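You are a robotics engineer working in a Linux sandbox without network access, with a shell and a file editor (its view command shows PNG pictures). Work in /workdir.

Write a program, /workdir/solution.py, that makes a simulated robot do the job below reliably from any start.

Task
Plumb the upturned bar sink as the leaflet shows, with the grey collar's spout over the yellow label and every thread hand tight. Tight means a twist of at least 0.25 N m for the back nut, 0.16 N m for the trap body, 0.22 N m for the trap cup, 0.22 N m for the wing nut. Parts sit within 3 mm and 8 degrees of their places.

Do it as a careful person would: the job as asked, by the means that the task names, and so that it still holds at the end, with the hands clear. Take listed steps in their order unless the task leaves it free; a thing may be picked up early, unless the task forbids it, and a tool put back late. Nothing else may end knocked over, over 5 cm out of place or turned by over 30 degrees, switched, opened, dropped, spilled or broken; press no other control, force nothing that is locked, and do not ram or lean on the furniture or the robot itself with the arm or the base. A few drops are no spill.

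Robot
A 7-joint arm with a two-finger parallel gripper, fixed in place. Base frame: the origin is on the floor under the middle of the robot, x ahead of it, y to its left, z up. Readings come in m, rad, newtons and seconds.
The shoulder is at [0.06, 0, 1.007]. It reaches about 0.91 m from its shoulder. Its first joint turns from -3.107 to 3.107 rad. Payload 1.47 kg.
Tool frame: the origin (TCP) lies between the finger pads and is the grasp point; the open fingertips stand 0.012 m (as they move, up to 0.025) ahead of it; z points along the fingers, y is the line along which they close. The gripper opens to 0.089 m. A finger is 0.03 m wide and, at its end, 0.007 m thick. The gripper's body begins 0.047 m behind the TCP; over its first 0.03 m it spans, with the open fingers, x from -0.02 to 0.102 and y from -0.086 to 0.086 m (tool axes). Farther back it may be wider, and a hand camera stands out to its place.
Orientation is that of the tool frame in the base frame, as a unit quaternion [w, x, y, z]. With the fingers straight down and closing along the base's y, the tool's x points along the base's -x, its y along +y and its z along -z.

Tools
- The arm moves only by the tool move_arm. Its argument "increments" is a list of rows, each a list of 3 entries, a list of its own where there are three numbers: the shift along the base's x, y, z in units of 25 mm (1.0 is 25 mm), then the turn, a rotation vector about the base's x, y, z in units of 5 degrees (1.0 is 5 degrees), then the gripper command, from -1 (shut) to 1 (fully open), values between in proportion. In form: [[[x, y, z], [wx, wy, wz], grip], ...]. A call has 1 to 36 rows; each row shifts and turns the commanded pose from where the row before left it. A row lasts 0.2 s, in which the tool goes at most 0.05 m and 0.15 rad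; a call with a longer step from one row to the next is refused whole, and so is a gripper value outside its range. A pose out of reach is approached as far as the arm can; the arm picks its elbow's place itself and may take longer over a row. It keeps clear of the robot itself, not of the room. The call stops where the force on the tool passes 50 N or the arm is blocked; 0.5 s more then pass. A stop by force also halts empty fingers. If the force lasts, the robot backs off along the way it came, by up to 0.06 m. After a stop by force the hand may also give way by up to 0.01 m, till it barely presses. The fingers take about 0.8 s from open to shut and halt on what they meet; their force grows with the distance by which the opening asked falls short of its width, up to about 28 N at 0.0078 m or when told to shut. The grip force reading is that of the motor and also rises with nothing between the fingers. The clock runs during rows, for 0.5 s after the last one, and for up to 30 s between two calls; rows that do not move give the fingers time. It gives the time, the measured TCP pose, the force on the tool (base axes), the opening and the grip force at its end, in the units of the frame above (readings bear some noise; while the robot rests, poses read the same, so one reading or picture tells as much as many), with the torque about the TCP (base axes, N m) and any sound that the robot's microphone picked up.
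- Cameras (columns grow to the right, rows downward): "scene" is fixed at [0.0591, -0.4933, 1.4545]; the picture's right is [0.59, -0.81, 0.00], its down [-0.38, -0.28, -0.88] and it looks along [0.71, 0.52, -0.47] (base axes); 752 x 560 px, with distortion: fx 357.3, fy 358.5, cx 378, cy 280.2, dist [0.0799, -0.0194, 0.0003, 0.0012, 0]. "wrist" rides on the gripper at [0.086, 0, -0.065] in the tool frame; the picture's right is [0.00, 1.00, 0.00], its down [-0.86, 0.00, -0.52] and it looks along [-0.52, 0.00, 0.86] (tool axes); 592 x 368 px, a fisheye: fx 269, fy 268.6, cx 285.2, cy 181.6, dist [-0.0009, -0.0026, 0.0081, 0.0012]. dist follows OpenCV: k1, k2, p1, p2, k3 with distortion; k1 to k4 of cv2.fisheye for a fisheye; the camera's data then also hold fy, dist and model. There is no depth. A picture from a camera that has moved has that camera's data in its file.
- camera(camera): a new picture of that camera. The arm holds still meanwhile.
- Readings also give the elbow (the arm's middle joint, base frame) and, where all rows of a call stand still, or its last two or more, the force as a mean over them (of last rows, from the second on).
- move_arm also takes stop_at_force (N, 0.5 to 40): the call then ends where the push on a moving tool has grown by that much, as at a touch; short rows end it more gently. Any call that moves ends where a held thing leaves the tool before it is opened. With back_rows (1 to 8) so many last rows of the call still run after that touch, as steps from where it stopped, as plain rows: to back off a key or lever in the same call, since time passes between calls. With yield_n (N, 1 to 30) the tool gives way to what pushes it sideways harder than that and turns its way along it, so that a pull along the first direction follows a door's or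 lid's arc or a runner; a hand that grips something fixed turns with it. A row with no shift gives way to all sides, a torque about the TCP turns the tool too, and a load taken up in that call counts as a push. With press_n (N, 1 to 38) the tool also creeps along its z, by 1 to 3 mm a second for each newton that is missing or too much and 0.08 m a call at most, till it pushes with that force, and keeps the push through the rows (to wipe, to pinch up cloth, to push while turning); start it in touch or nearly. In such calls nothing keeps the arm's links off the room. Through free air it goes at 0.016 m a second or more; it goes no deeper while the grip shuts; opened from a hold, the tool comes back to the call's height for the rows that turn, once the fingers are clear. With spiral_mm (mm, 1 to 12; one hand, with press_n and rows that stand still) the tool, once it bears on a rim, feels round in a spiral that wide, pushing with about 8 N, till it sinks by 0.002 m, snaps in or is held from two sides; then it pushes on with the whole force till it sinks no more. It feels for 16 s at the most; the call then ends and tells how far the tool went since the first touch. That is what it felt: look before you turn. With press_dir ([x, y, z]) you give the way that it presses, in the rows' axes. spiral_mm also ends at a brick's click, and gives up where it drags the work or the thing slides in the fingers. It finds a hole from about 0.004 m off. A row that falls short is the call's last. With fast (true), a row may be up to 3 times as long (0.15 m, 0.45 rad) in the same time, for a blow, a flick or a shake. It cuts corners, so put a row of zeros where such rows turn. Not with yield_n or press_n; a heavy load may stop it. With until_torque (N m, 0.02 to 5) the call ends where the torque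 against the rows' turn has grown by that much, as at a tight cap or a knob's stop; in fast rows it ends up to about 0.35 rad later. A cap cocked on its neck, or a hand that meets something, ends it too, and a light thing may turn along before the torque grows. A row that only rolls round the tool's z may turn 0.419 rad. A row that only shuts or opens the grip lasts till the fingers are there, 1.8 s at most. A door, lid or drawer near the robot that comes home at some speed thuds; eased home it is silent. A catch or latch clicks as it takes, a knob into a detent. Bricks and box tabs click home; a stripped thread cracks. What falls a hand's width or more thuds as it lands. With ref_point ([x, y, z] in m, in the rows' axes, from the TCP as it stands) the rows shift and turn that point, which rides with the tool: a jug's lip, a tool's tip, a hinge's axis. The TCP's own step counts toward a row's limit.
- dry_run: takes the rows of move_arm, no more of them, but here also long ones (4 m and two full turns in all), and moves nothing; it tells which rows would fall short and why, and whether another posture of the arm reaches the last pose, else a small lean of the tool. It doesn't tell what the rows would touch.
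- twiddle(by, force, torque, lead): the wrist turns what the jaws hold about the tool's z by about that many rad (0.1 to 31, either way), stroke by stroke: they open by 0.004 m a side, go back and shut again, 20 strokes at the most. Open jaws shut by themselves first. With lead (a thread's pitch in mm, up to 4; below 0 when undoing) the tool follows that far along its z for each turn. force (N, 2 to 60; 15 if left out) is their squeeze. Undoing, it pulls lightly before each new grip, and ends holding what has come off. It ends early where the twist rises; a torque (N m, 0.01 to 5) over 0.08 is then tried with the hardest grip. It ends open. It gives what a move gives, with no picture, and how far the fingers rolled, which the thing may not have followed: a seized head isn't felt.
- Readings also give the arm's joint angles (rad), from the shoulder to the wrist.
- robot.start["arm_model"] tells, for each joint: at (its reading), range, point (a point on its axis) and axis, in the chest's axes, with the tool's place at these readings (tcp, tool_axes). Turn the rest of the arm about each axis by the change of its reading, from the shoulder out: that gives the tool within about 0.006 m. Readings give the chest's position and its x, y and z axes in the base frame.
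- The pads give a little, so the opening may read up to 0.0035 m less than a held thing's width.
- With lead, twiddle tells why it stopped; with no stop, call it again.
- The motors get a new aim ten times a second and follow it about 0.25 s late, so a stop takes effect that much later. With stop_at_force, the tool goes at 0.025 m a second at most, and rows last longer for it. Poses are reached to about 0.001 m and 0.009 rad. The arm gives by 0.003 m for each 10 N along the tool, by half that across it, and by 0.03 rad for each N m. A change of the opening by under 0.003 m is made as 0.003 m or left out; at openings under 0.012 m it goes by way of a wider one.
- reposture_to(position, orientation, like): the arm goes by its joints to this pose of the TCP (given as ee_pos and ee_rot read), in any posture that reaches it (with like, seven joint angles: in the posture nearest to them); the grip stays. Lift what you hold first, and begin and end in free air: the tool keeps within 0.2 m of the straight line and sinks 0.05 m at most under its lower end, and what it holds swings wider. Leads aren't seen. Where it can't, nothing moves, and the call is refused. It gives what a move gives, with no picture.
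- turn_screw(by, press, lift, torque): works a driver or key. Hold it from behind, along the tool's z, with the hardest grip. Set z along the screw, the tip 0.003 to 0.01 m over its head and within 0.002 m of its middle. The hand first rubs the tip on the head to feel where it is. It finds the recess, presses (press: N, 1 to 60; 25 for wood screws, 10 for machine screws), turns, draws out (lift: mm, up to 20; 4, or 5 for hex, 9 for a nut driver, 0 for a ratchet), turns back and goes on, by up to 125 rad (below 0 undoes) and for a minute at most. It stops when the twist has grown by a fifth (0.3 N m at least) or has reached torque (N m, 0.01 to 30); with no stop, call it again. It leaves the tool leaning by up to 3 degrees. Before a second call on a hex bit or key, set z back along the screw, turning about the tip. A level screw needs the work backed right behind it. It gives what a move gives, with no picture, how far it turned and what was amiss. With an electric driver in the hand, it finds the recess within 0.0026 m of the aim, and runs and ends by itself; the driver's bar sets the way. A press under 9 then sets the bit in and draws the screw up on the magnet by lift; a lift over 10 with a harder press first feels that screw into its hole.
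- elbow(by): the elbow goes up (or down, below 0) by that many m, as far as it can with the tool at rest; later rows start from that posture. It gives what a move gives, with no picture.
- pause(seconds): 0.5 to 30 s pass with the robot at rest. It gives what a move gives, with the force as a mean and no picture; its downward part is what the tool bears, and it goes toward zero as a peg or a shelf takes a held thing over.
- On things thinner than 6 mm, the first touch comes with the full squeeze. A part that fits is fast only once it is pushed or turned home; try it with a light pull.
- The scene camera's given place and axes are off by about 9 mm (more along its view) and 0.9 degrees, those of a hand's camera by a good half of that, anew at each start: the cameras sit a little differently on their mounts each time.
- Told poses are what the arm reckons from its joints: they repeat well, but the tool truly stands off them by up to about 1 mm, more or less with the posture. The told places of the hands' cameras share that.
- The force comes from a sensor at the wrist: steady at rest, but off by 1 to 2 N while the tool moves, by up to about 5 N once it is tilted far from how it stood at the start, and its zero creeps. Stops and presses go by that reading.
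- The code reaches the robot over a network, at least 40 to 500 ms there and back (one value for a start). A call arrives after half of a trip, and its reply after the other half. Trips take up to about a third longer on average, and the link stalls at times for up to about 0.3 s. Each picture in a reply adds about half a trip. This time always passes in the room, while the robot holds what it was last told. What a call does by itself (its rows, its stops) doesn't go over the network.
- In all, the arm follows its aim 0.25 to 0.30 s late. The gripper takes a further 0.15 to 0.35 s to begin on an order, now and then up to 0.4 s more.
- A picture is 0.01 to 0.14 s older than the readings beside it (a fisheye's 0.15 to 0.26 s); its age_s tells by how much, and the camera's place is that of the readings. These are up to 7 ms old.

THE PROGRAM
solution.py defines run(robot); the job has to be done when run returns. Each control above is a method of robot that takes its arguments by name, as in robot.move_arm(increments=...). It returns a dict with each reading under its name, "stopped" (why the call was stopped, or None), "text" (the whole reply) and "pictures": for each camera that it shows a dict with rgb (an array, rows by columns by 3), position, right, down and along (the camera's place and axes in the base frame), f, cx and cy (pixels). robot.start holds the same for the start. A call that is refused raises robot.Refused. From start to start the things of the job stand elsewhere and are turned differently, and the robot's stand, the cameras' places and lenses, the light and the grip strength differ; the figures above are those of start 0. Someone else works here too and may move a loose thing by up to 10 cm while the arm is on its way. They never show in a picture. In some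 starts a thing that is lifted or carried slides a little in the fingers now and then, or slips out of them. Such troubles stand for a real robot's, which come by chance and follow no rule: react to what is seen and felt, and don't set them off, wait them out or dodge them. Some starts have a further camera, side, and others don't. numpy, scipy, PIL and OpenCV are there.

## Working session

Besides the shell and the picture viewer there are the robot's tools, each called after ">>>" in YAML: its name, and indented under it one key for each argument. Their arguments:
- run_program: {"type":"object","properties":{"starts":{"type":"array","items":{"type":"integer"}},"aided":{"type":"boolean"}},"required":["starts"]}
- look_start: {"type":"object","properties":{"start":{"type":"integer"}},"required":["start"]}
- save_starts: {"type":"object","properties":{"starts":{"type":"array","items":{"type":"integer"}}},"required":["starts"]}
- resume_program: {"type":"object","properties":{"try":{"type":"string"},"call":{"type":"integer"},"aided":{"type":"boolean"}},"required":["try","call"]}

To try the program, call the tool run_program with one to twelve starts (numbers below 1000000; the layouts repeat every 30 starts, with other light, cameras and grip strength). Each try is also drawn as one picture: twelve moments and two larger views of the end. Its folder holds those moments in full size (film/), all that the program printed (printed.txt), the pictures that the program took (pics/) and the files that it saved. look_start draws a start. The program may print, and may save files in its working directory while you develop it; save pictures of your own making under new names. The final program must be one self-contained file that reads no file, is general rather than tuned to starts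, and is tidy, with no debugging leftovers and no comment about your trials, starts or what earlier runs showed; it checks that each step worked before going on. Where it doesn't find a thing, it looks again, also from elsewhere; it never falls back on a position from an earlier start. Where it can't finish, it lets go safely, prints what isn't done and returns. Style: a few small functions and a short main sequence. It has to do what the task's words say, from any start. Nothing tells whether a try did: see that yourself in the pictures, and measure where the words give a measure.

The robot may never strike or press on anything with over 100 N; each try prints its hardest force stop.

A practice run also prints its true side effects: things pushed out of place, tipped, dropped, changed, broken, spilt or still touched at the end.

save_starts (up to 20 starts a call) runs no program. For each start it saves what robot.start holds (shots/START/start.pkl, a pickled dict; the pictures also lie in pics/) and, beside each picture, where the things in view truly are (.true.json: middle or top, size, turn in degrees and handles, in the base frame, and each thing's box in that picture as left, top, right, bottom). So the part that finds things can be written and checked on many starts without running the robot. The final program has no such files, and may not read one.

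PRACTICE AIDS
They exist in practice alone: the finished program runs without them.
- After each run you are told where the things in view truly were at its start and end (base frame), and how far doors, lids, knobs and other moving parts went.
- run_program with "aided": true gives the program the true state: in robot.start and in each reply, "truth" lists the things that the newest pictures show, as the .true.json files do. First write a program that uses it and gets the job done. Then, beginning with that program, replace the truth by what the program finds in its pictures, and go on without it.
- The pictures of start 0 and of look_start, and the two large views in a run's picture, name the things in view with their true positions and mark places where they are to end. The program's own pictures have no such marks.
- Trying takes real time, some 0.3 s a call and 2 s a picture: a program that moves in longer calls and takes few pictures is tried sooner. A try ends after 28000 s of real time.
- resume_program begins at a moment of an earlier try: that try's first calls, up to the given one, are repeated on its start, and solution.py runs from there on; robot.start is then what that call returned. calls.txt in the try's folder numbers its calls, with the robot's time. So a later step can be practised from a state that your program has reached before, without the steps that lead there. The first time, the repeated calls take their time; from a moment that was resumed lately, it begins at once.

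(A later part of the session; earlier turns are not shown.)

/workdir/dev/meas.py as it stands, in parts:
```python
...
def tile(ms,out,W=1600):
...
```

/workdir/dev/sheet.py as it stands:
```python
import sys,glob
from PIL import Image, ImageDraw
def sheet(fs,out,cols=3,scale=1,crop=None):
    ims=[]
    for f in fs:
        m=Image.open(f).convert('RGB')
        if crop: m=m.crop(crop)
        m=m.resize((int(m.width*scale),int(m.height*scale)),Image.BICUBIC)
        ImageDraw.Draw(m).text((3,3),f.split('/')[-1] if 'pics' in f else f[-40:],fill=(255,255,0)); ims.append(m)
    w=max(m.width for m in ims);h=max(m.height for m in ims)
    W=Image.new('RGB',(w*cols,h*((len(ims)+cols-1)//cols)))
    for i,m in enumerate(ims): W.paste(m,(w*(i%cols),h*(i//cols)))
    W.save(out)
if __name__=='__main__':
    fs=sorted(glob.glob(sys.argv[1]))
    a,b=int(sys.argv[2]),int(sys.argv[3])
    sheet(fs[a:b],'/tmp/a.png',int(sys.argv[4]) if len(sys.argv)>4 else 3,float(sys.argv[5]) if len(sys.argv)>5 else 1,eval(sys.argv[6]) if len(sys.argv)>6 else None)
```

```bash
cd /workdir && cut -c1-190 runs/019_start1/printed.txt | tail -32; echo; cut -c1-170 runs/012_start1/printed.txt | head -12; echo;  cut -c1-170 runs/025_start1/printed.txt | head -30; grep -h "^grip" runs/007_start1/printed.txt | cut -c1-150
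```

```text
   TRUTH overflow collar [0.472, 0.286, 0.854] -89.0 0 [0.084, 0.056, 0.018]
grip t=103.4 p=[0.4728, 0.2725, 0.8701] yaw=1.591 F=[0.0, 0.0, -0.1] T=[0.0, -0.01, 0.01] o=0.066 g=0.0 j7=-0.995  mean force: [0.03, -0.01, 0.0]
   TRUTH bar sink [0.474, 0.238, 0.818] -89.0 0 [0.3, 0.23, 0.156]
   TRUTH overflow collar [0.472, 0.286, 0.854] -89.0 0 [0.084, 0.056, 0.018]
fly dt 1.7 want [ 0.93  0.36  0.    1.62  0.    1.16 -0.62] got [0.909, 0.365, 0.033, 1.616, -0.016, 1.166, -0.613] err [ 0.2 -0.2  0.1]
grip t=111.0 p=[0.4004, 0.461, 0.7774] yaw=1.559 F=[0.3, 0.0, 1.6] T=[0.01, 0.08, 0.0] o=0.0392 g=3.0 j7=-0.599  mean force: [0.12, -0.14, 0.98]
up t=113.4 p=[0.4007, 0.4612, 0.9506] yaw=1.559 F=[0.0, 0.2, 0.2] T=[-0.03, 0.0, 0.0] o=0.0392 g=2.8 j7=-0.604 
   TRUTH black gasket [0.474, 0.273, 0.842] -134.0 0 [0.058, 0.058, 0.005]
   TRUTH black gasket [0.401, 0.461, 0.932] -91.0 0 [0.058, 0.058, 0.005]
fly dt 2.7 want [0.58 0.1  0.   1.97 0.   1.07 0.58] got [0.606, 0.098, -0.024, 1.976, 0.005, 1.066, 0.583] err [-0.5  0.5 -0.1]
   TRUTH black gasket [0.474, 0.273, 0.842] -134.0 0 [0.058, 0.058, 0.005]
   TRUTH black gasket [0.472, 0.272, 0.911] 179.0 0 [0.058, 0.058, 0.005]
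down t=119.3 p=[0.4731, 0.2725, 0.9191] yaw=-0.002 F=[-0.7, 0.4, 3.0] T=[0.0, -0.02, 0.0] o=0.0392 g=3.0 j7=0.579 
   TRUTH black gasket [0.474, 0.273, 0.842] -134.0 0 [0.058, 0.058, 0.005]
   TRUTH black gasket [0.473, 0.273, 0.9] 179.0 0 [0.058, 0.058, 0.005]
open t=121.6 p=[0.4731, 0.2725, 0.9172] yaw=-0.002 F=[0.0, 0.1, 0.2] T=[-0.01, 0.0, 0.01] o=0.0448 g=1.2 j7=0.579  mean force: [0.13, 0.12, -0.03]
   TRUTH black gasket [0.474, 0.273, 0.842] -134.0 0 [0.058, 0.058, 0.005]
   TRUTH black gasket [0.473, 0.273, 0.899] 179.0 0 [0.058, 0.058, 0.005]
open t=124.0 p=[0.4732, 0.2726, 0.916] yaw=-0.002 F=[0.2, 1.3, 0.6] T=[0.0, 0.07, 0.01] o=0.0508 g=1.2 j7=0.579  mean force: [0.09, 0.52, 0.12]
   TRUTH black gasket [0.474, 0.273, 0.842] -134.0 0 [0.058, 0.058, 0.005]
   TRUTH black gasket [0.473, 0.273, 0.898] -179.0 0 [0.058, 0.058, 0.005]
open t=125.7 p=[0.4732, 0.2722, 0.915] yaw=-0.002 F=[-0.1, 0.0, -0.1] T=[-0.01, -0.02, 0.01] o=0.0572 g=6.7 j7=0.579  mean force: [0.12, 0.33, 0.01]
   TRUTH black gasket [0.474, 0.273, 0.842] -134.0 0 [0.058, 0.058, 0.005]
   TRUTH black gasket [0.473, 0.272, 0.897] -179.0 2 [0.058, 0.058, 0.005]
open t=127.9 p=[0.4732, 0.2724, 0.9152] yaw=-0.002 F=[0.1, 0.2, 0.1] T=[-0.03, 0.01, 0.0] o=0.058 g=0.0 j7=0.579  mean force: [0.06, 0.12, 0.07]
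   TRUTH black gasket [0.474, 0.273, 0.842] -134.0 0 [0.058, 0.058, 0.005]
   TRUTH black gasket [0.473, 0.273, 0.894] -179.0 2 [0.058, 0.058, 0.005]
open t=129.5 p=[0.4733, 0.2725, 0.9134] yaw=-0.002 F=[0.1, 0.0, 0.1] T=[0.01, 0.0, 0.01] o=0.064 g=0.0 j7=0.579  mean force: [0.07, 0.05, 0.09]
   TRUTH black gasket [0.474, 0.273, 0.842] -134.0 0 [0.058, 0.058, 0.005]
   TRUTH black gasket [0.473, 0.273, 0.894] -179.0 2 [0.058, 0.058, 0.005]
   TRUTH black gasket [0.474, 0.273, 0.842] -134.0 0 [0.058, 0.058, 0.005]
   TRUTH black gasket [0.473, 0.273, 0.894] -179.0 2 [0.058, 0.058, 0.005]

grip t=13.4 p=[0.4026, 0.5378, 0.7758] yaw=1.554 F=[0.3, -0.2, 0.6] T=[0.02, 0.04, 0.0] o=0.0552 g=0.9 j7=-0.36  mean force: [0.1, -0.08, 0.16]
grip t=16.0 p=[0.4023, 0.5375, 0.7746] yaw=1.554 F=[0.1, 0.0, 0.0] T=[-0.01, 0.01, 0.0] o=0.0532 g=1.1 j7=-0.36  mean force: [0.11, -0.02, 0.36]
grip t=18.2 p=[0.4023, 0.5376, 0.7748] yaw=1.554 F=[0.1, -0.1, 0.1] T=[0.02, 0.0, 0.0] o=0.0496 g=1.4 j7=-0.36  mean force: [0.06, -0.02, 0.1]
grip t=20.2 p=[0.4025, 0.5376, 0.7753] yaw=1.554 F=[0.2, 0.4, 1.1] T=[-0.02, 0.01, 0.01] o=0.0408 g=2.3 j7=-0.36  mean force: [0.05, 0.0, 0.86]
grip t=22.4 p=[0.4024, 0.5376, 0.7755] yaw=1.554 F=[0.3, 0.2, -0.1] T=[0.1, -0.02, 0.03] o=0.0296 g=27.3 j7=-0.36  mean force: [0.17, 0.09, 0.82]
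grip t=24.7 p=[0.4025, 0.5377, 0.7755] yaw=1.554 F=[0.2, 0.0, 0.1] T=[0.01, 0.03, 0.0] o=0.0684 g=0.1 j7=-0.36  mean force: [0.15, -0.03, -0.04]
grip t=26.7 p=[0.4025, 0.5377, 0.7755] yaw=1.554 F=[0.3, 0.1, -0.1] T=[-0.03, 0.05, 0.01] o=0.054 g=0.9 j7=-0.36  mean force: [0.18, -0.02, 0.02]
up t=28.1 p=[0.4022, 0.5376, 0.8002] yaw=1.554 F=[0.3, 0.2, -0.2] T=[-0.03, 0.05, 0.0] o=0.054 g=0.6 j7=-0.367 
   TRUTH black gasket [0.402, 0.537, 0.778] -91.0 0 [0.058, 0.058, 0.005]
   TRUTH black gasket [0.401, 0.461, 0.758] -91.0 0 [0.058, 0.058, 0.005]
   TRUTH black gasket [0.402, 0.537, 0.758] -91.0 0 [0.058, 0.058, 0.005]
   TRUTH black gasket [0.401, 0.461, 0.758] -91.0 0 [0.058, 0.058, 0.005]

fly dt 2.9 want [ 0.9   0.63  0.    1.07  0.    1.45 -0.66] got [0.869, 0.634, 0.045, 1.059, -0.026, 1.45, -0.648] err [-0.3 -0.3 -0.5]
   fit [0.4771 0.5349] D [np.float64(57.9), np.float64(47.1)] q 0.86
grip t=396.4 p=[0.4774, 0.5347, 0.7768] yaw=1.557 F=[0.3, 0.5, 0.4] T=[-0.05, 0.01, 0.01] o=0.038 g=1.4 j7=-0.641  mean force: [0.16, 0.31, 0.39]
up t=399.5 p=[0.4604, 0.4992, 1.0199] yaw=1.557 F=[0.0, 0.4, -0.6] T=[-0.07, 0.0, 0.01] o=0.038 g=1.6 j7=-0.649 
   TRUTH red seal [0.46, 0.5, 1.001] -91.0 0 [0.058, 0.058, 0.004]
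fly dt 2.3 want [ 0.58  0.05  0.    1.83  0.    1.26 -0.02] got [0.611, 0.054, -0.03, 1.824, 0.003, 1.267, -0.019] err [0.2 0.3 0.1]
   TRUTH red seal [0.472, 0.272, 0.982] -146.0 0 [0.058, 0.058, 0.004]
down t=406.1 p=[0.4726, 0.2722, 0.9807] yaw=0.601 F=[-2.2, -0.8, 4.8] T=[-0.1, 0.05, -0.02] o=0.0388 g=1.9 j7=-0.019 
   TRUTH red seal [0.473, 0.272, 0.958] -146.0 0 [0.058, 0.058, 0.004]
open t=408.6 p=[0.4723, 0.2718, 0.9782] yaw=0.601 F=[0.3, 1.1, 1.9] T=[-0.06, 0.0, 0.0] o=0.0448 g=1.9 j7=-0.019  mean force: [0.46, 0.87, 1.9]
   TRUTH red seal [0.473, 0.272, 0.958] -146.0 0 [0.058, 0.058, 0.004]
open t=410.4 p=[0.4722, 0.2718, 0.9763] yaw=0.601 F=[0.1, 0.3, -0.4] T=[-0.05, 0.01, 0.0] o=0.05 g=0.4 j7=-0.021  mean force: [0.11, 0.53, -0.4]
   TRUTH red seal [0.473, 0.273, 0.959] -146.0 0 [0.058, 0.058, 0.004]
open t=412.2 p=[0.4726, 0.2714, 0.9756] yaw=0.601 F=[-0.3, 0.7, -0.2] T=[-0.05, -0.03, 0.01] o=0.0568 g=4.7 j7=-0.023  mean force: [-0.11, 0.98, -0.34]
   TRUTH red seal [0.473, 0.272, 0.958] -148.0 7 [0.058, 0.058, 0.004]
open t=414.4 p=[0.4727, 0.2712, 0.9748] yaw=0.601 F=[0.2, 0.1, -0.3] T=[-0.01, 0.02, 0.01] o=0.0576 g=0.0 j7=-0.021  mean force: [0.05, 0.36, -0.22]
   TRUTH red seal [0.471, 0.271, 0.942] -149.0 0 [0.058, 0.058, 0.004]
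open t=416.1 p=[0.4723, 0.2712, 0.9737] yaw=0.601 F=[-0.1, 0.1, -0.1] T=[-0.03, -0.02, 0.0] o=0.0636 g=0.1 j7=-0.021  mean force: [0.06, 0.33, -0.23]
   TRUTH red seal [0.471, 0.271, 0.942] -149.0 0 [0.058, 0.058, 0.004]
push t=422.4 p=[0.4733, 0.2718, 0.9662] yaw=0.601 F=[-3.2, -1.5, 11.4] T=[-0.09, 0.09, 0.01] o=0.0528 g=2.8 j7=-0.023  mean force: [-3.57, -1.92, 11.61]
   TRUTH red seal [0.472, 0.272, 0.942] -149.0 0 [0.058, 0.058, 0.004]
fly dt 2.1 want [ 0.16 -0.73  0.    2.5  -0.    1.36  0.  ] got [0.15, -0.73, 0.003, 2.505, 0.005, 1.363, -0.002] err [ 0.3 -0.2 -0.1]
   fit [0.3284 0.0427] D [np.float64(31.7), np.float64(25.5)] q 0.92
grip t=433.5 p=[0.3283, 0.0425, 0.8205] yaw=0.156 F=[0.3, 0.7, 0.0] T=[-0.09, 0.03, 0.0] o=0.0316 g=25.0 j7=-0.005  mean force: [0.12, 0.36, -0.12]
up t=435.7 p=[0.328, 0.0426, 1.0701] yaw=0.156 F=[0.2, 0.3, -0.7] T=[-0.06, 0.02, 0.0] o=0.0316 g=25.1 j7=-0.005 
   TRUTH dip tube [0.329, 0.043, 1.027] -29.0 0 [0.032, 0.032, 0.075]
fly dt 2.7 want [ 0.58 -0.12  0.    1.88  0.    1.38 -0.02] got [0.539, -0.12, 0.038, 1.876, 0.005, 1.389, -0.026] err [0.3 0.8 0. ]
   fit [0.4718 0.2727] D [np.float64(45.5), np.float64(33.7)] q 0.96
in t=445.2 p=[0.4722, 0.2724, 1.0361] yaw=0.603 F=[-0.5, -0.2, -0.2] T=[-0.06, -0.01, 0.01] o=0.0316 g=24.6 j7=-0.016 stopped in row 4: the force on the tool changed by a
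   TRUTH dip tube [0.473, 0.273, 0.993] -3.0 0 [0.032, 0.032, 0.075]
grip t=15.3 p=[0.476, 0.4596, 0.7786] yaw=1.557 F=[0.2, -0.1, -0.2] T=[0.01, 0.02, 0.0] o=0.042 g=4.7 j7=-0.599  mean force: [0.04, -0.06, -0.2]
grip t=35.2 p=[0.4768, 0.1278, 0.7947] yaw=-1.545 F=[0.4, 0.0, -0.2] T=[0.0, 0.06, 0.01] o=0.0536 g=0.0 j7=1.819  mean force: [0.17, -0.03, -0.14]
grip t=50.1 p=[0.6097, -0.0942, 0.766] yaw=-0.999 F=[-0.4, 0.5, 2.1] T=[0.02, 0.0, 0.0] o=0.044 g=21.0 j7=0.723  mean force: [0.04, -0.01, 0.41]
grip t=64.5 p=[0.4764, 0.1277, 0.7742] yaw=-1.548 F=[0.1, 0.0, -0.2] T=[0.0, 0.01, 0.0] o=0.056 g=0.0 j7=1.808  mean force: [0.1, 0.0, 0.09]
grip t=77.7 p=[0.4791, -0.0472, 0.7683] yaw=-1.702 F=[-0.3, 0.5, -0.4] T=[-0.06, -0.03, 0.01] o=0.018 g=27.7 j7=1.497  mean force: [-0.12, 0.16, 0.08]
```

```bash
cd /workdir && python3 - <<'E'
import sys,glob
sys.path.insert(0,'dev')
from sheet import sheet
g=lambda n: sorted(glob.glob(f'runs/{n}_start1/pics/*wrist.png'))[1:]
fs=g('019')[-10:]+g('025')[:5]+g('025')[-5:]+g('023')[:3]+g('027')[:2]
sheet(fs,'/tmp/a.png',5,1.2,(140,90,440,368))
E
```

```text
(no output)
```

View /tmp/a.png

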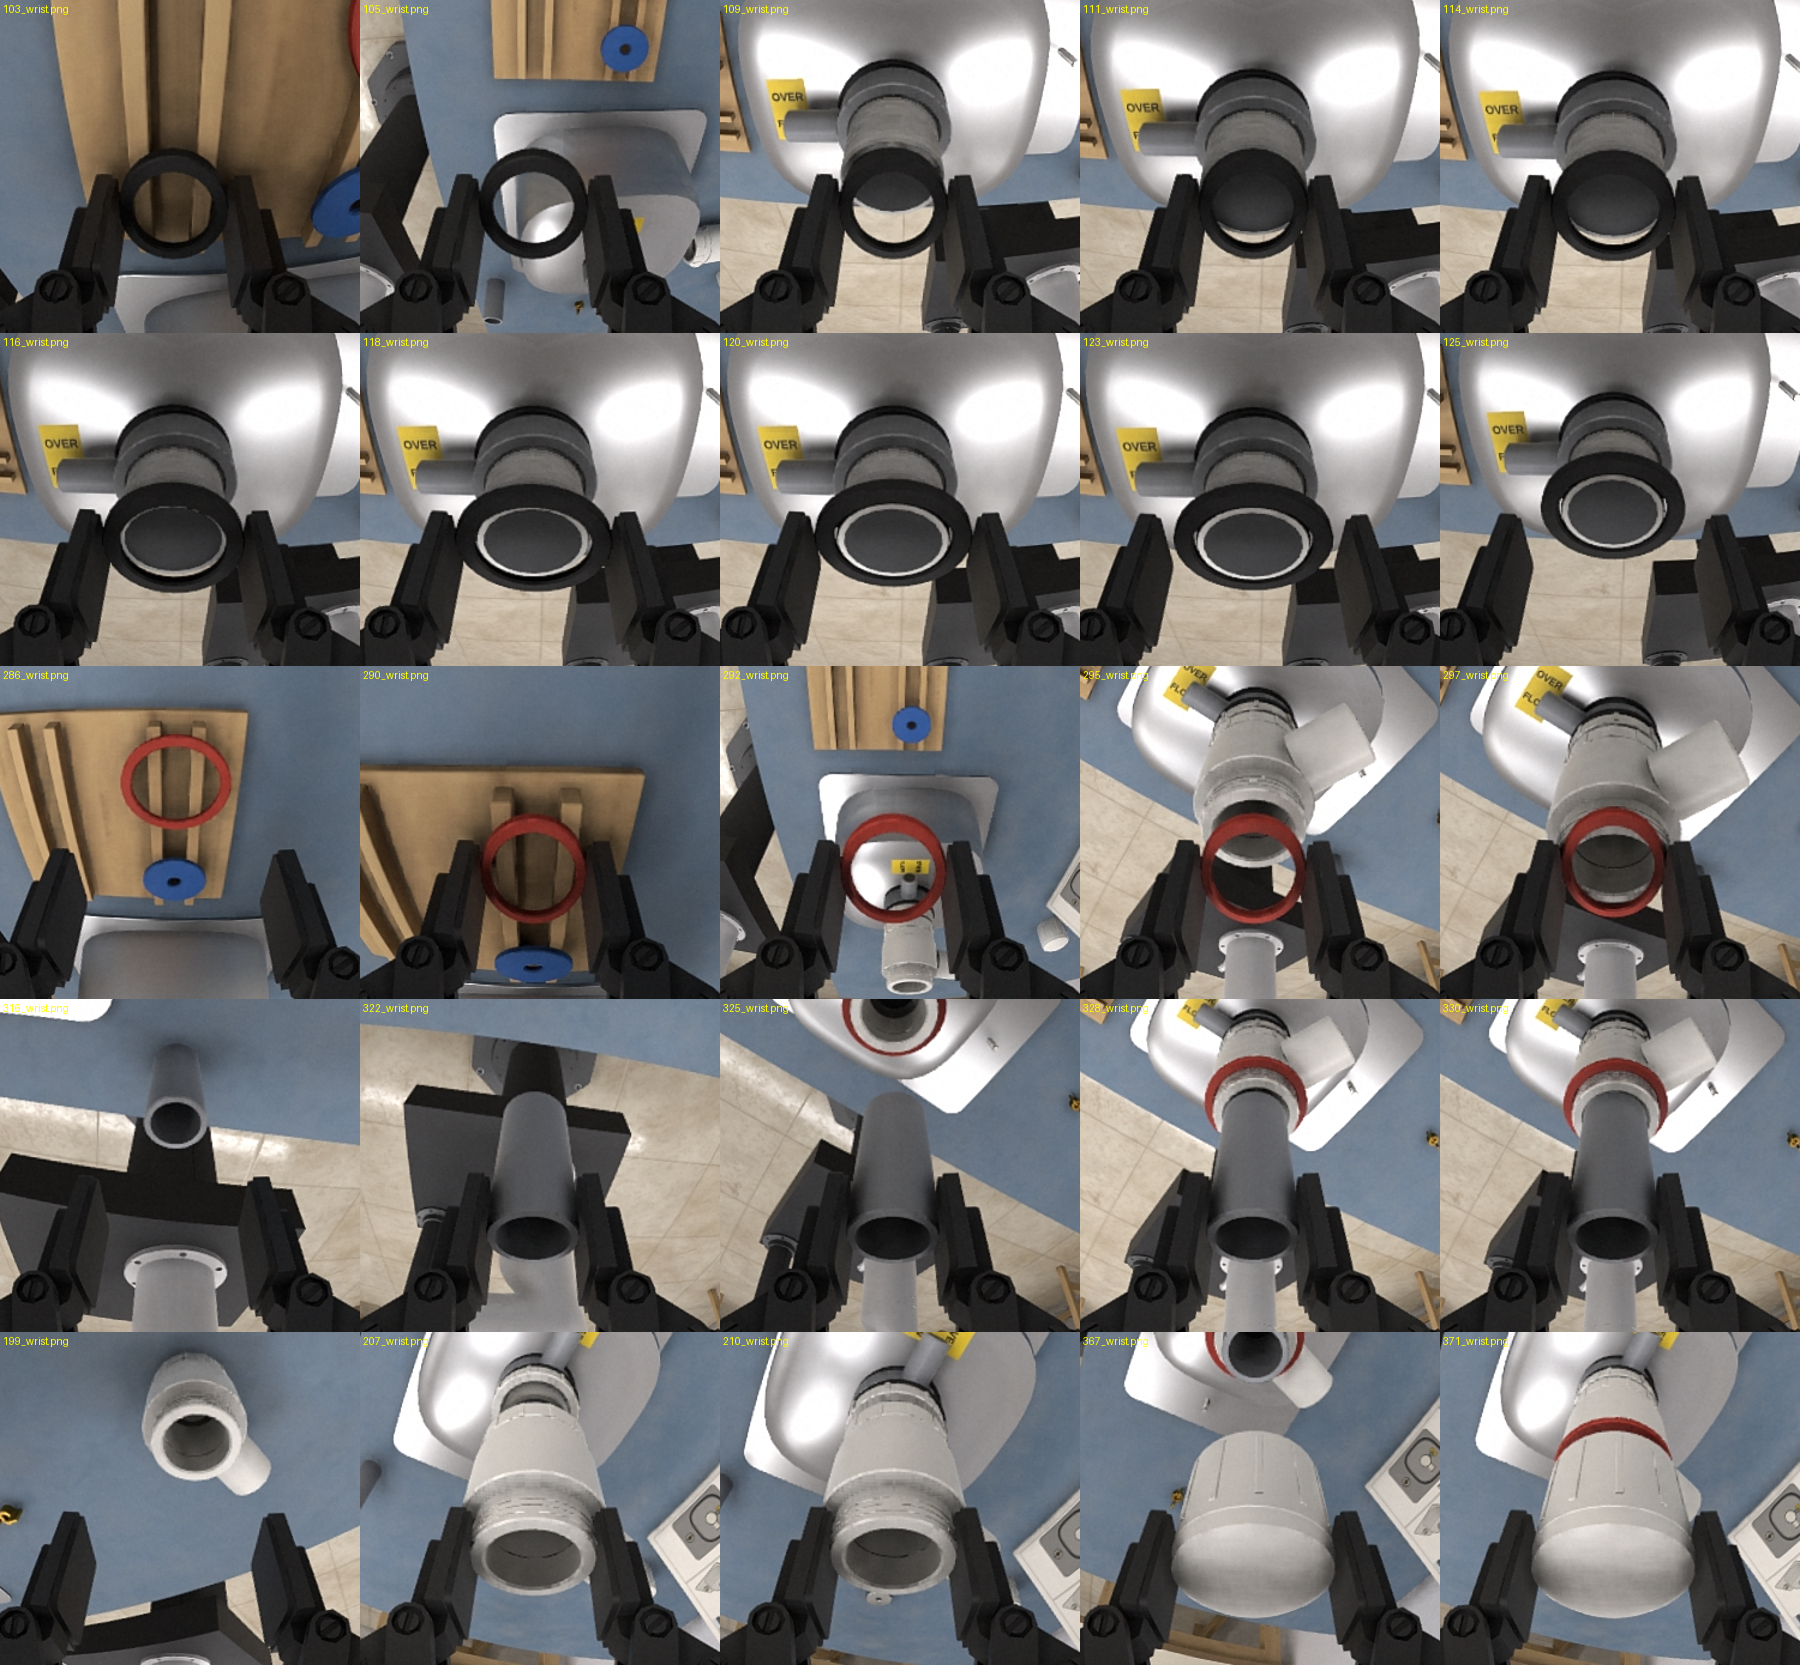

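```bash
mkdir -p /workdir/src && cd /workdir/src && cat > 1_model.py <<'E'
"""Plumb an upturned bar sink as its leaflet shows, by the wrist camera and by touch.

Poses are 4 x 4 matrices in the base frame; lengths are in m, angles in rad.
"""
from dataclasses import dataclass
from itertools import product

import cv2
import numpy as np
from numpy.linalg import inv, norm
from scipy.optimize import least_squares
from scipy.spatial.transform import Rotation


class Trouble(Exception):
    """A step did not work."""


# ---------------------------------------------------------------- geometry

def frame(pos, yaw=0.0, pitch=0.0, roll=0.0):
    pose = np.eye(4)
    pose[:3, :3] = Rotation.from_euler("ZYX", [yaw, pitch, roll]).as_matrix()
    pose[:len(pos), 3] = pos
    return pose


def hand(pos, yaw, tilt=0.0, roll=0.0):
    """A tool pose: fingers down, the camera on the side of yaw, leaning back by tilt."""
    return frame(pos, yaw, -tilt, np.pi + roll)


def nudge(change):
    """The pose made of a shift and a rotation vector."""
    pose = frame(change[:3])
    pose[:3, :3] = Rotation.from_rotvec(change[3:]).as_matrix()
    return pose


def raised(pose, by):
    return frame((0, 0, by)) @ pose


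def carry(pose, points):
    return np.asarray(points) @ pose[:3, :3].T + pose[:3, 3]


def unit(vectors):
    return vectors / (norm(vectors, axis=-1, keepdims=True) + 1e-12)


def wrap(angle):
    return (angle + np.pi) % (2 * np.pi) - np.pi


def heading(pose):
    return np.arctan2(pose[1, 0], pose[0, 0])


def grid(centre, reach, cell, z=0.0):
    steps = np.arange(-round(reach / cell), round(reach / cell) + 1) * cell
    x, y = np.meshgrid(steps + centre[0], steps + centre[1])
    return np.dstack([x, y, np.full_like(x, z)])


def outside(boxes, points):
    """Distance in plan from rounded boxes, each (x, y, half length, half width, rounding)."""
    gaps = []
    for x, y, half_x, half_y, rounding in boxes:
        beyond = abs(points[..., :2] - (x, y)) - (half_x, half_y)
        gaps.append(norm(np.maximum(beyond, 0), axis=-1) + np.minimum(beyond.max(-1), 0) - rounding)
    return np.min(gaps, axis=0)


def disc(radius):
    return [(0, 0, 0, 0, radius)]


# An outline has one row for each point of an edge: the point, its tangent and the side that it is seen from.

def circle(radius, z, side=0):
    """A level circle, seen from above (side 0), from outside (1) or from inside (-1)."""
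    angles = np.linspace(0, 2 * np.pi, 60, endpoint=False)
    out = np.c_[np.cos(angles), np.sin(angles), 0 * angles]
    facing = side * out if side else np.tile((0, 0, 1), (len(out), 1))
    return np.hstack([radius * out + (0, 0, z), np.cross((0, 0, 1), out), facing])


def line(start, end, z, count):
    start, end = np.r_[start, z], np.r_[end, z]
    return np.hstack([np.linspace(start, end, count), np.tile([*unit(end - start), 0, 0, 1], (count, 1))])


def rectangle(x0, x1, half, z, corner, count):
    return np.vstack([line((x0 + corner, y), (x1 - corner, y), z, count) for y in (-half, half)]
                     + [line((x, corner - half), (x, half - corner), z, count) for x in (x0, x1)])


def ring(radius, bore, height):
    return np.vstack([circle(radius, height), circle(bore, height), circle(radius, 0, 1)])


def placed(outline, pose):
    rot = pose[:3, :3].T
    return np.hstack([carry(pose, outline[:, :3]), outline[:, 3:6] @ rot, outline[:, 6:] @ rot])


# ---------------------------------------------------------------- the things of the job

TABLE = 0.74
RAILS = 0.756

# Brightness, red over blue and green over both, as logarithms against the table's colour: middle and spread.
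COLOURS = {
    "table": ((0, 0, 0), (9, 0.12, 9)),
    "blue": ((0, -0.7, 0), (9, 0.3, 9)),
    "red": ((0, 1.15, -0.27), (9, 0.5, 0.14)),
    "brass": ((0, 1.1, 0.25), (9, 0.5, 0.12)),
    "yellow": ((0.2, 1.35, 0.44), (0.5, 0.5, 0.16)),
    "wood": ((0, 0.78, 0.06), (9, 0.25, 0.06)),
    "white": ((0.4, 0.3, 0), (0.7, 0.13, 0.08)),
    "steel": ((0.2, 0.27, 0), (9, 0.13, 0.08)),
    "grey": ((-0.2, 0.19, 0), (0.7, 0.09, 0.08)),
    "black": ((-0.9, 0.35, 0), (0.45, 0.3, 0.1)),
}


@dataclass(eq=False)
class Shape:
    """How a thing looks and what room it takes, in its own frame."""
    name: str
    colour: str
    boxes: list                 # its plan
    height: float
    levels: tuple = (0,)        # heights at which the plan is looked for
    bore: float = 0.0
    period: float = 0.0         # the turn after which it looks the same, 0 if round
    outline: np.ndarray = None
    origin: float = 0.0         # height of its frame over what it lies on


@dataclass(eq=False)
class Part(Shape):
    """A shape that is picked up."""
    width: float = 0.0          # between the fingers
    tips: float = 0.0           # height of the fingertips in its frame
    grip_x: float = 0.0
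    squeeze: float = 0.011      # by how much less than its width the fingers are told to shut
    soft: bool = False
    along: bool = False         # the fingers have to lie along its x
    upright: Shape = None       # what it becomes when stood on end


@dataclass
class Step:
    """Where a part goes. Heights are those of the part's foot."""
    part: Part
    post: float                 # place of the stud or the tail along the sink's x
    mouth: np.ndarray           # outline of what it goes over or into
    rim: float                  # height of that mouth
    rests: float                # where it stops when lowered
    seat: float                 # where it ends
    yaw: float = None           # its turn against the sink, if that matters
    turn: float = 0.0           # length of its thread
    twist: float = 0.0          # torque to tighten it to


def rubber(name, colour, bore, height):
    return Part(name, colour, disc(0.029), height, (height,), bore, outline=ring(0.029, bore, height),
                width=0.058, tips=-0.003, squeeze=0.02, soft=True)


LABEL_EDGE = rectangle(-0.069, -0.047, 0.02, 0.1002, 0.002, 10)
FLANGE_EDGE = rectangle(-0.1147, 0.1847, 0.1147, 0.0027, 0.03, 30)
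TAIL_EDGE = circle(0.01775, 0.156)
NECK_EDGE = np.vstack([circle(0.0227, 0.074), circle(0.0168, 0.074)])
BODY_EDGE = np.vstack([NECK_EDGE, circle(0.0285, 0.058, 1)])
TUBE_EDGE = np.vstack([circle(0.0159, 0.075), circle(0.01275, 0.075)])

SINK = Shape("sink", "steel", [(0.035, 0, 0.135, 0.1, 0.015)], 0.004, (0.003,), period=2 * np.pi,
             outline=np.vstack([TAIL_EDGE, LABEL_EDGE, FLANGE_EDGE]))
LABEL = Shape("label", "yellow", [(-0.058, 0, 0.011, 0.02, 0)], 0.1, (0.1,))
BOWL = Shape("bowl", "steel", [(0, 0, 0.05, 0.05, 0.05)], 0.1)
REST = Shape("seal rest", "wood", [(0, 0, 0.075, 0.075, 0)], 0.016, (0.008,), period=np.pi / 2)
LEAFLET = Shape("leaflet", "white", [(0, 0, 0.21, 0.011, 0)], 0.03, (0.01,), period=np.pi)

WASHER = Part("blue washer", "blue", disc(0.021), 0.004, (0.004,), 0.0045, outline=ring(0.021, 0.0045, 0.004),
              width=0.042, tips=-0.002, squeeze=0.003)
DISC = Part("clamp disc", "steel", disc(0.022), 0.009, (0.001, 0.009), outline=ring(0.022, 0.005, 0.009),
            width=0.044, tips=0.002)
WING_NUT = Part("wing nut", "brass", disc(0.009) + [(0, 0, 0.02, 0.002, 0)], 0.02, (0.005, 0.015), period=np.pi,
                outline=np.vstack([ring(0.009, 0.004, 0.01)] + [line((0.013 * x, y), (0.019 * x, y), 0.018, 6)
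                                                                for x in (-1, 1) for y in (-0.002, 0.002)]),
                width=0.018, tips=0.004, along=True)
GASKETS = [rubber(f"{which} black gasket", "black", 0.022, 0.005) for which in ("lower", "upper")]
COLLAR = Part("overflow collar", "grey", disc(0.028) + [(0.04, 0, 0.016, 0.0075, 0)], 0.018, (0.002, 0.016), 0.022,
              period=2 * np.pi, width=0.056, tips=0.004,
              outline=np.vstack([ring(0.028, 0.022, 0.018)]
                                + [line((0.034, y), (0.054, y), 0.009, 12) for y in (-0.0075, 0.0075)]))
NUT = Part("back nut", "white", disc(0.028), 0.012, (0.001, 0.012), 0.0215, outline=ring(0.027, 0.0212, 0.012),
           width=0.056, tips=0.0025)
BODY = Part("trap body", "white", disc(0.028) + [(0, -0.04, 0.015, 0.0205, 0)], 0.074, (0.03, 0.055),
            period=2 * np.pi, outline=BODY_EDGE, width=0.0453, tips=0.061)
LYING_BODY = Part("trap body", "white", [(0.029, 0, 0.029, 0.028, 0), (0.066, 0, 0.008, 0.0225, 0),
                                         (0.0425, -0.045, 0.015, 0.0155, 0)], 0.029, period=2 * np.pi,
                  outline=placed(BODY_EDGE, frame((), 0, np.pi / 2)), origin=0.028,
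                  width=0.0453, tips=-0.011, grip_x=0.076, along=True, upright=BODY)
SEAL = rubber("red seal", "red", 0.0235, 0.004)
TUBE = Part("dip tube", "grey", disc(0.016), 0.075, (0.002, 0.04, 0.075),
            outline=np.vstack([TUBE_EDGE, circle(0.0159, 0, 1)]), width=0.0318, tips=0.055)
CUP = Part("trap cup", "white", disc(0.029), 0.057, (0.002, 0.052), width=0.057, tips=0.035,
           outline=np.vstack([circle(0.0283, 0.052), circle(0.0283, 0, 1)]))

STUD = 0.145
ON_TAIL = dict(post=0, mouth=TAIL_EDGE, rim=0.896)
ON_STUD = dict(post=STUD, mouth=FLANGE_EDGE, rim=0.774)
ON_NECK = dict(post=0, mouth=placed(NECK_EDGE, frame((0, 0, 0.142))), rim=0.956)
STEPS = [
    Step(WASHER, **ON_STUD, rests=0.746, seat=0.744),
    Step(DISC, **ON_STUD, rests=0.748, seat=0.748),
    Step(WING_NUT, **ON_STUD, rests=0.7645, seat=0.757, turn=40.0, twist=0.32),
    Step(GASKETS[0], **ON_TAIL, rests=0.896, seat=0.840),
    Step(COLLAR, **ON_TAIL, rests=0.845, seat=0.845, yaw=np.pi),
    Step(GASKETS[1], **ON_TAIL, rests=0.896, seat=0.863),
    Step(NUT, **ON_TAIL, rests=0.875, seat=0.868, turn=18.5, twist=0.36),
    Step(BODY, **ON_TAIL, rests=0.889, seat=0.882, yaw=0.0, turn=18.5, twist=0.26),
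    Step(SEAL, **ON_NECK, rests=0.956, seat=0.940),
    Step(TUBE, **ON_NECK, rests=0.9065, seat=0.9065),
    Step(CUP, 0, placed(TUBE_EDGE, frame((0, 0, 0.1665))), 0.9815, rests=0.9535, seat=0.944, turn=18.5, twist=0.32),
]

E
cat > 2_sight.py <<'E'

# ---------------------------------------------------------------- sight

class View:
    """A wrist picture that can be read at any point of the room."""

    def __init__(self, picture, mount):
        self.picture, self.mount = picture, mount
        self.told = frame(picture["position"])
        self.told[:3, :3] = Rotation.from_matrix(np.transpose([picture[k] for k in ("right", "down", "along")])).as_matrix()
        self.rgb = cv2.GaussianBlur(np.asarray(picture["rgb"], np.float32), (0, 0), 0.6)
        red, green, blue = np.log(self.rgb + 4).transpose(2, 0, 1)
        self.tones = np.dstack([(red + green + blue) / 3, red - blue, green - (red + blue) / 2])
        self.tones[self.fingers()] = np.nan

    @property
    def pose(self):
        return self.told @ nudge(self.mount)

    def fingers(self):
        """The broad dark patches that reach the picture's lower edge."""
        grey = self.rgb.mean(2)
        dark = cv2.morphologyEx(np.uint8(grey < 0.45 * np.median(grey)), cv2.MORPH_OPEN, np.ones((9, 9), np.uint8))
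        patches = cv2.connectedComponents(dark)[1]
        return cv2.dilate(np.uint8(np.isin(patches, patches[-12:]) & (patches > 0)), np.ones((5, 5), np.uint8)) > 0

    def sample(self, image, points):
        seen, lens = carry(inv(self.pose), points), self.picture
        radius = np.hypot(seen[..., 0], seen[..., 1]) + 1e-9
        angle = np.arctan2(radius, seen[..., 2])
        scale = angle * np.polyval([*lens["dist"][::-1], 1.0], angle ** 2) / radius
        columns = np.float32(lens["f"] * scale * seen[..., 0] + lens["cx"])
        rows = np.float32(lens["fy"] * scale * seen[..., 1] + lens["cy"])
        return cv2.remap(image, columns, rows, cv2.INTER_LINEAR, borderValue=(np.nan,) * 3)

    def facing(self, outline):
        return np.sum(outline[:, 6:] * unit(self.pose[:3, 3] - outline[:, :3]), axis=1) > 0.1

    def contrast(self, outline, shifts):
        """How sharply the colour changes across each point of an outline, for each of some shifts."""
        rays = outline[:, :3] - self.pose[:3, 3]
        pixel = unit(np.cross(outline[:, 3:6], rays)) * norm(rays, axis=1, keepdims=True) / self.picture["f"]
        points, step = outline[:, None, :3] + shifts, 0.8 * pixel[:, None]
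        return np.nan_to_num(norm(self.sample(self.rgb, points + step) - self.sample(self.rgb, points - step), axis=-1))

    def edges(self, outline, reach):
        """The sharpest edge near each point: the plane through it and the lens, and whether there is one."""
        rays = outline[:, :3] - self.pose[:3, 3]
        shifts = unit(np.cross(outline[:, 3:6], rays))[:, None] * np.linspace(-reach, reach, 41)[:, None]
        contrast = self.contrast(outline, shifts)
        best = contrast.argmax(1)
        planes = unit(np.cross(outline[:, 3:6], rays + shifts[np.arange(len(best)), best])) @ self.pose[:3, :3]
        return planes, (best > 0) & (best < 40) & (contrast.max(1) > 8) & self.facing(outline)


def refine(views, outline, pose, free, reaches):
    """Pull an outline onto the edges in some views. Free are entries of the pose's change (0 to 5) and of the
    camera's mount (6 to 11). Gives the pose and the share of the outline that lies on an edge."""
    mount = views[0].mount
    for reach in reaches:
        found = [view.edges(placed(outline, pose), reach) for view in views]

        def misses(values):
            change = np.zeros(12)
            change[free] = values
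            points = carry(pose @ nudge(change[:6]), outline[:, :3])
            pixels = [view.picture["f"] * np.sum(planes * unit(carry(inv(view.pose @ nudge(change[6:])), points)), 1)[ok]
                      for view, (planes, ok) in zip(views, found)]
            return np.concatenate([*pixels, 30 * values])

        best = least_squares(misses, np.zeros(len(free)), loss="cauchy", f_scale=max(0.4, 200 * reach), x_scale=0.001)
        change = np.zeros(12)
        change[free] = best.x
        pose = pose @ nudge(change[:6])
        mount += change[6:]
    in_sight = sum(np.sum(view.facing(placed(outline, pose))) for view in views)
    return pose, np.sum(abs(best.fun[:-len(free)]) < 0.8) / max(in_sight, 1)


def trace(view, outline, pose, free, reach=0.012):
    """Find an outline within reach of where it should be."""
    shifts = grid((0, 0), reach, 0.001).reshape(-1, 3)
    best = (-1, pose)
    for yaw in np.arange(-0.15, 0.16, 0.03) if 5 in free else [0]:
        turned = pose @ frame((), yaw)
        seen = placed(outline, turned)
        support = np.sqrt(np.minimum(view.contrast(seen[view.facing(seen)], shifts), 60)).mean(0)
        if support.max() > best[0]:
            best = support.max(), frame(shifts[support.argmax()]) @ turned
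    return refine([view], outline, best[1], free, (0.0013, 0.001, 0.001))


def table_tone(views):
    """The colour of the table: the bluest large surface in front of the robot."""
    points = grid((0.6, 0.15), 0.3, 0.005, TABLE)
    tones = np.vstack([view.sample(view.tones, points).reshape(-1, 3) for view in views])
    tones = tones[np.isfinite(tones[:, 0])]
    return np.median(tones[tones[:, 1] < np.percentile(tones[:, 1], 40)], axis=0)


def likeness(views, white_point, colour, points):
    """How much points look like a colour, 0 to 1, with most trust in the views from straight above."""
    middle, spread = COLOURS[colour]
    total, weights = 0.0, 0.02
    for view in views:
        like = np.exp(-np.sum(((view.sample(view.tones, points) - white_point - middle) / spread) ** 2, axis=-1) ** 2)
        weight = np.isfinite(like) * unit(view.pose[:3, 3] - points)[..., 2] ** 4
        total, weights = total + weight * np.nan_to_num(like), weights + weight
    return total / weights


def matches(views, white_point, shape, points, yaws):
    """For each yaw and each point of a grid: how much more of its colour lies within the shape than round it."""
    cell = points[0, 1, 0] - points[0, 0, 0]
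    band = max(0.007, 3 * cell)
    seen = np.mean([likeness(views, white_point, shape.colour, points + (0, 0, z)) for z in shape.levels], axis=0)
    near = grid((0, 0), max(np.hypot(abs(x) + a, abs(y) + b) + r for x, y, a, b, r in shape.boxes) + band, cell)
    scores = []
    for yaw in yaws:
        gap = outside(shape.boxes, carry(frame((), -yaw), near))
        if shape.bore:
            gap = np.maximum(gap, shape.bore - norm(near, axis=-1))
        face = np.clip(0.5 - gap / cell, 0, 1)
        rim = np.clip(0.5 - (gap - band) / cell, 0, 1) - face
        scores.append(cv2.filter2D(seen, -1, face / face.sum() - rim / rim.sum(), borderType=cv2.BORDER_CONSTANT))
    return np.array(scores)

E
cat > 3_arm.py <<'E'

# ---------------------------------------------------------------- the arm

WRIST_LIMIT = 2.9       # of the last joint, either way
CROSSING = 0.56         # the wrist keeps within this radius while the arm swings round


def tip(width):
    """How far the fingertips stand ahead of the TCP at an opening."""
    return np.sqrt(0.055 ** 2 - (width / 2 - 0.009) ** 2) - 0.0297


def hand_balls(width):
    """Balls that cover the fingers, the gripper and the camera: middle in the tool frame, and radius."""
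    finger = [(x, width / 2 + y, z, radius) for x in (-0.011, 0, 0.011) for y, z, radius in (
        (0.004, tip(width) - 0.004, 0.004), (0.006, tip(width) - 0.018, 0.007), (0.013, -0.02, 0.012), (0.029, -0.04, 0.013))]
    body = [(0, 0.035, -0.075, 0.03), (0, 0, -0.13, 0.045), (0.045, 0, -0.1, 0.025), (0.086, 0, -0.085, 0.027)]
    return np.vstack([np.array(finger + body) * (1, side, 1, 1) for side in (1, -1)])


class Arm:
    """The robot, with the pose that it was last told (aim) and the one that it reads (pose)."""

    def __init__(self, robot):
        self.robot, start = robot, robot.start
        model, chest = start["arm_model"], frame(start["chest position"])
        chest[:3, :3] = np.transpose(start["chest axes"])
        self.zero, self.limits = np.array(model["at"]), np.array(model["range"]).T
        self.pivots, self.axes = carry(chest, model["point"]), unit(np.array(model["axis"]) @ chest[:3, :3].T)
        self.tool = frame(carry(chest, model["tcp"]))
        self.tool[:3, :3] = chest[:3, :3] @ np.transpose(model["tool_axes"])
        self.width = start["opening"]
        self.read(start)
        self.aim = self.pose

    def read(self, reply):
        w, x, y, z = reply["ee_rot"]
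        self.pose = frame(reply["ee_pos"])
        self.pose[:3, :3] = Rotation.from_quat([x, y, z, w]).as_matrix()
        self.joints, self.opening = np.array(reply["joint angles"]), reply["opening"]
        self.twist, self.stopped = reply["torque"][2], reply["stopped"]

    def chain(self, joints):
        """The tool's pose, and each joint's pivot and axis."""
        pose, pivots, axes = np.eye(4), [], []
        turns = Rotation.from_rotvec(self.axes * (joints - self.zero)[:, None]).as_matrix()
        for turn, pivot, axis in zip(turns, self.pivots, self.axes):
            pivots.append(carry(pose, pivot))
            axes.append(pose[:3, :3] @ axis)
            pose = pose @ np.vstack([np.c_[turn, pivot - turn @ pivot], (0, 0, 0, 1)])
        return pose @ self.tool, np.array(pivots), np.array(axes)

    def bearing(self, pos):
        return np.arctan2(*(pos[:2] - self.pivots[0, :2])[::-1])

    def outwards(self, pose, by):
        return frame(by * unit(pose[:2, 3] - self.pivots[0, :2])) @ pose

    def posture(self, goal):
        """Joint angles for a pose with the elbow up, or None."""
        bearing = self.bearing(goal[:3, 3])
        side = np.sign(np.sin(np.arctan2(goal[1, 2], goal[0, 2]) - bearing))
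        joints = np.array([bearing, 0.3, 0, 1.5, 0, 1, wrap(bearing - heading(goal))] if goal[2, 2] < -0.3 else
                          [bearing - 0.5 * side, 0.6, 0, 2.1, 1.6 * side, 1.6, -2.8 * side])
        for _ in range(40):
            pose, pivots, axes = self.chain(joints)
            error = np.r_[(goal - pose)[:3, 3], 0.3 * Rotation.from_matrix(goal[:3, :3] @ pose[:3, :3].T).as_rotvec()]
            if norm(error) < 0.0005:
                return joints
            rates = np.r_[np.cross(axes, pose[:3, 3] - pivots).T, 0.3 * axes.T] * (1, 1, 0, 1, 1, 1, 1)
            change = rates.T @ np.linalg.solve(rates @ rates.T + 1e-4 * np.eye(6), error)
            joints = np.clip(joints + change * min(1, 0.4 / abs(change).max()), *self.limits)
        return None

    def reaches(self, goal):
        """Whether a pose can be held with something to spare in the arm's length and in the wrist."""
        joints = self.posture(self.outwards(goal, 0.008))
        return joints is not None and abs(joints[6]) < WRIST_LIMIT + 0.05 and joints[5] > 0.3

    def balls(self, goal, width):
        """Balls that cover the hand and the forearm at a pose."""
        pivots, fingers = self.chain(self.posture(goal))[1], hand_balls(width)
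        links = np.vstack([np.linspace(a, b, 6) for a, b in zip(pivots[3:], pivots[4:])])
        return np.vstack([np.c_[carry(goal, fingers[:, :3]), fingers[:, 3]], np.c_[links, np.full(len(links), 0.048)]])

    def send(self, shift, turn, count, still=0, **options):
        """Shift and turn the aim in equal rows. Tells whether the call was stopped."""
        grip = float(np.clip(self.width / 0.0444 - 1, -1, 1))
        row = [(np.array(shift) / count / 0.025).tolist(), (np.degrees(turn) / count / 5).tolist(), grip]
        self.read(self.robot.move_arm(increments=[row] * count + [[[0, 0, 0], [0, 0, 0], grip]] * still, **options))
        rot, self.aim = Rotation.from_rotvec(turn).as_matrix() @ self.aim[:3, :3], frame(self.aim[:3, 3] + shift)
        self.aim[:3, :3] = rot
        if self.stopped or "press_n" in options:
            self.aim = self.pose
        return bool(self.stopped)

    def go(self, goal, width=None, step=0.04, still=0, **options):
        """Move straight to a pose. Tells whether the call was stopped."""
        self.width = self.width if width is None else width
        shift, turn = (goal - self.aim)[:3, 3], Rotation.from_matrix(goal[:3, :3] @ self.aim[:3, :3].T).as_rotvec()
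        count = int(np.clip(np.ceil(max(norm(shift) / step, norm(turn) / 0.13)), 1, 36 - still))
        return self.send(shift, turn, count, still, **options)

    def move(self, goal, width=None, **options):
        """Move straight through free air."""
        if self.go(goal, width, **options) or norm((goal - self.pose)[:3, 3]) > 0.008:
            self.aim = self.pose
            raise Trouble(f"the hand did not get through ({self.stopped})")

    def feel(self, goal, force=4.0, step=0.003):
        """Move slowly until the pose or a touch. Tells whether it touched."""
        return self.go(goal, step=step, stop_at_force=force)

    def grip(self, width):
        self.go(self.aim, width, still=2)

    def roll(self, angle, rate=0.4, **options):
        """Turn the upright hand clockwise as seen from above, by rate in each row. Gives how far it went."""
        before = self.joints[6]
        self.send((0, 0, 0), (0, 0, -angle), int(np.clip(np.ceil(abs(angle) / rate), 1, 36)), **options)
        return self.joints[6] - before

    def settle(self, goal, point):
        """Creep until a point that rides with the tool stands where it does at the goal."""
        for _ in range(4):
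            error = carry(goal, point) - carry(self.pose, point)
            if norm(error[:2]) < 0.0003:
                break
            self.send(error, (0, 0, 0), 1, still=1)
        self.aim = goal

    def way_up(self, pose, height):
        """Poses that lead from a pose up to a height, drawing in as far as the arm's length asks."""
        way = [pose]
        while way[-1][2, 3] < height - 0.001:
            near_limit = self.posture(self.outwards(way[-1], 0.1)) is None
            above = raised(way[-1], min(height - way[-1][2, 3], 0.07 if near_limit else 1))
            way.append(next((p for p in (self.outwards(above, -by) for by in np.arange(0, 0.12, 0.01))
                             if self.posture(self.outwards(p, 0.008)) is not None), above))
        wrist = norm(carry(way[-1], (0, 0, -0.2))[:2] - self.pivots[0, :2])
        return way[1:] + [self.outwards(way[-1], CROSSING - wrist)] * int(wrist > CROSSING + 0.005)

    def swing(self, goal):
        """Go to a pose by the joints, with the elbow up."""
        joints = self.posture(goal)
        if joints is None:
            raise Trouble("a pose is out of reach")
        x, y, z, w = Rotation.from_matrix(goal[:3, :3]).as_quat()
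        try:
            self.read(self.robot.reposture_to(position=goal[:3, 3].tolist(), orientation=[w, x, y, z], like=joints.tolist()))
        except self.robot.Refused as refusal:
            raise Trouble(f"a move was refused ({refusal})") from None
        self.aim = self.pose if self.stopped else goal
        if self.stopped:
            raise Trouble(f"a move was stopped ({self.stopped})")

    def travel(self, goal, height, width=None):
        """Rise to a height, swing over and come down to a pose."""
        for pose in self.way_up(self.aim, height):
            self.move(pose)
        first, *rest = [goal, *self.way_up(goal, height)][::-1]
        self.swing(first)
        for pose in rest:
            self.move(pose, width)
        self.move(goal, width)

E
```

```text
(no output)
```

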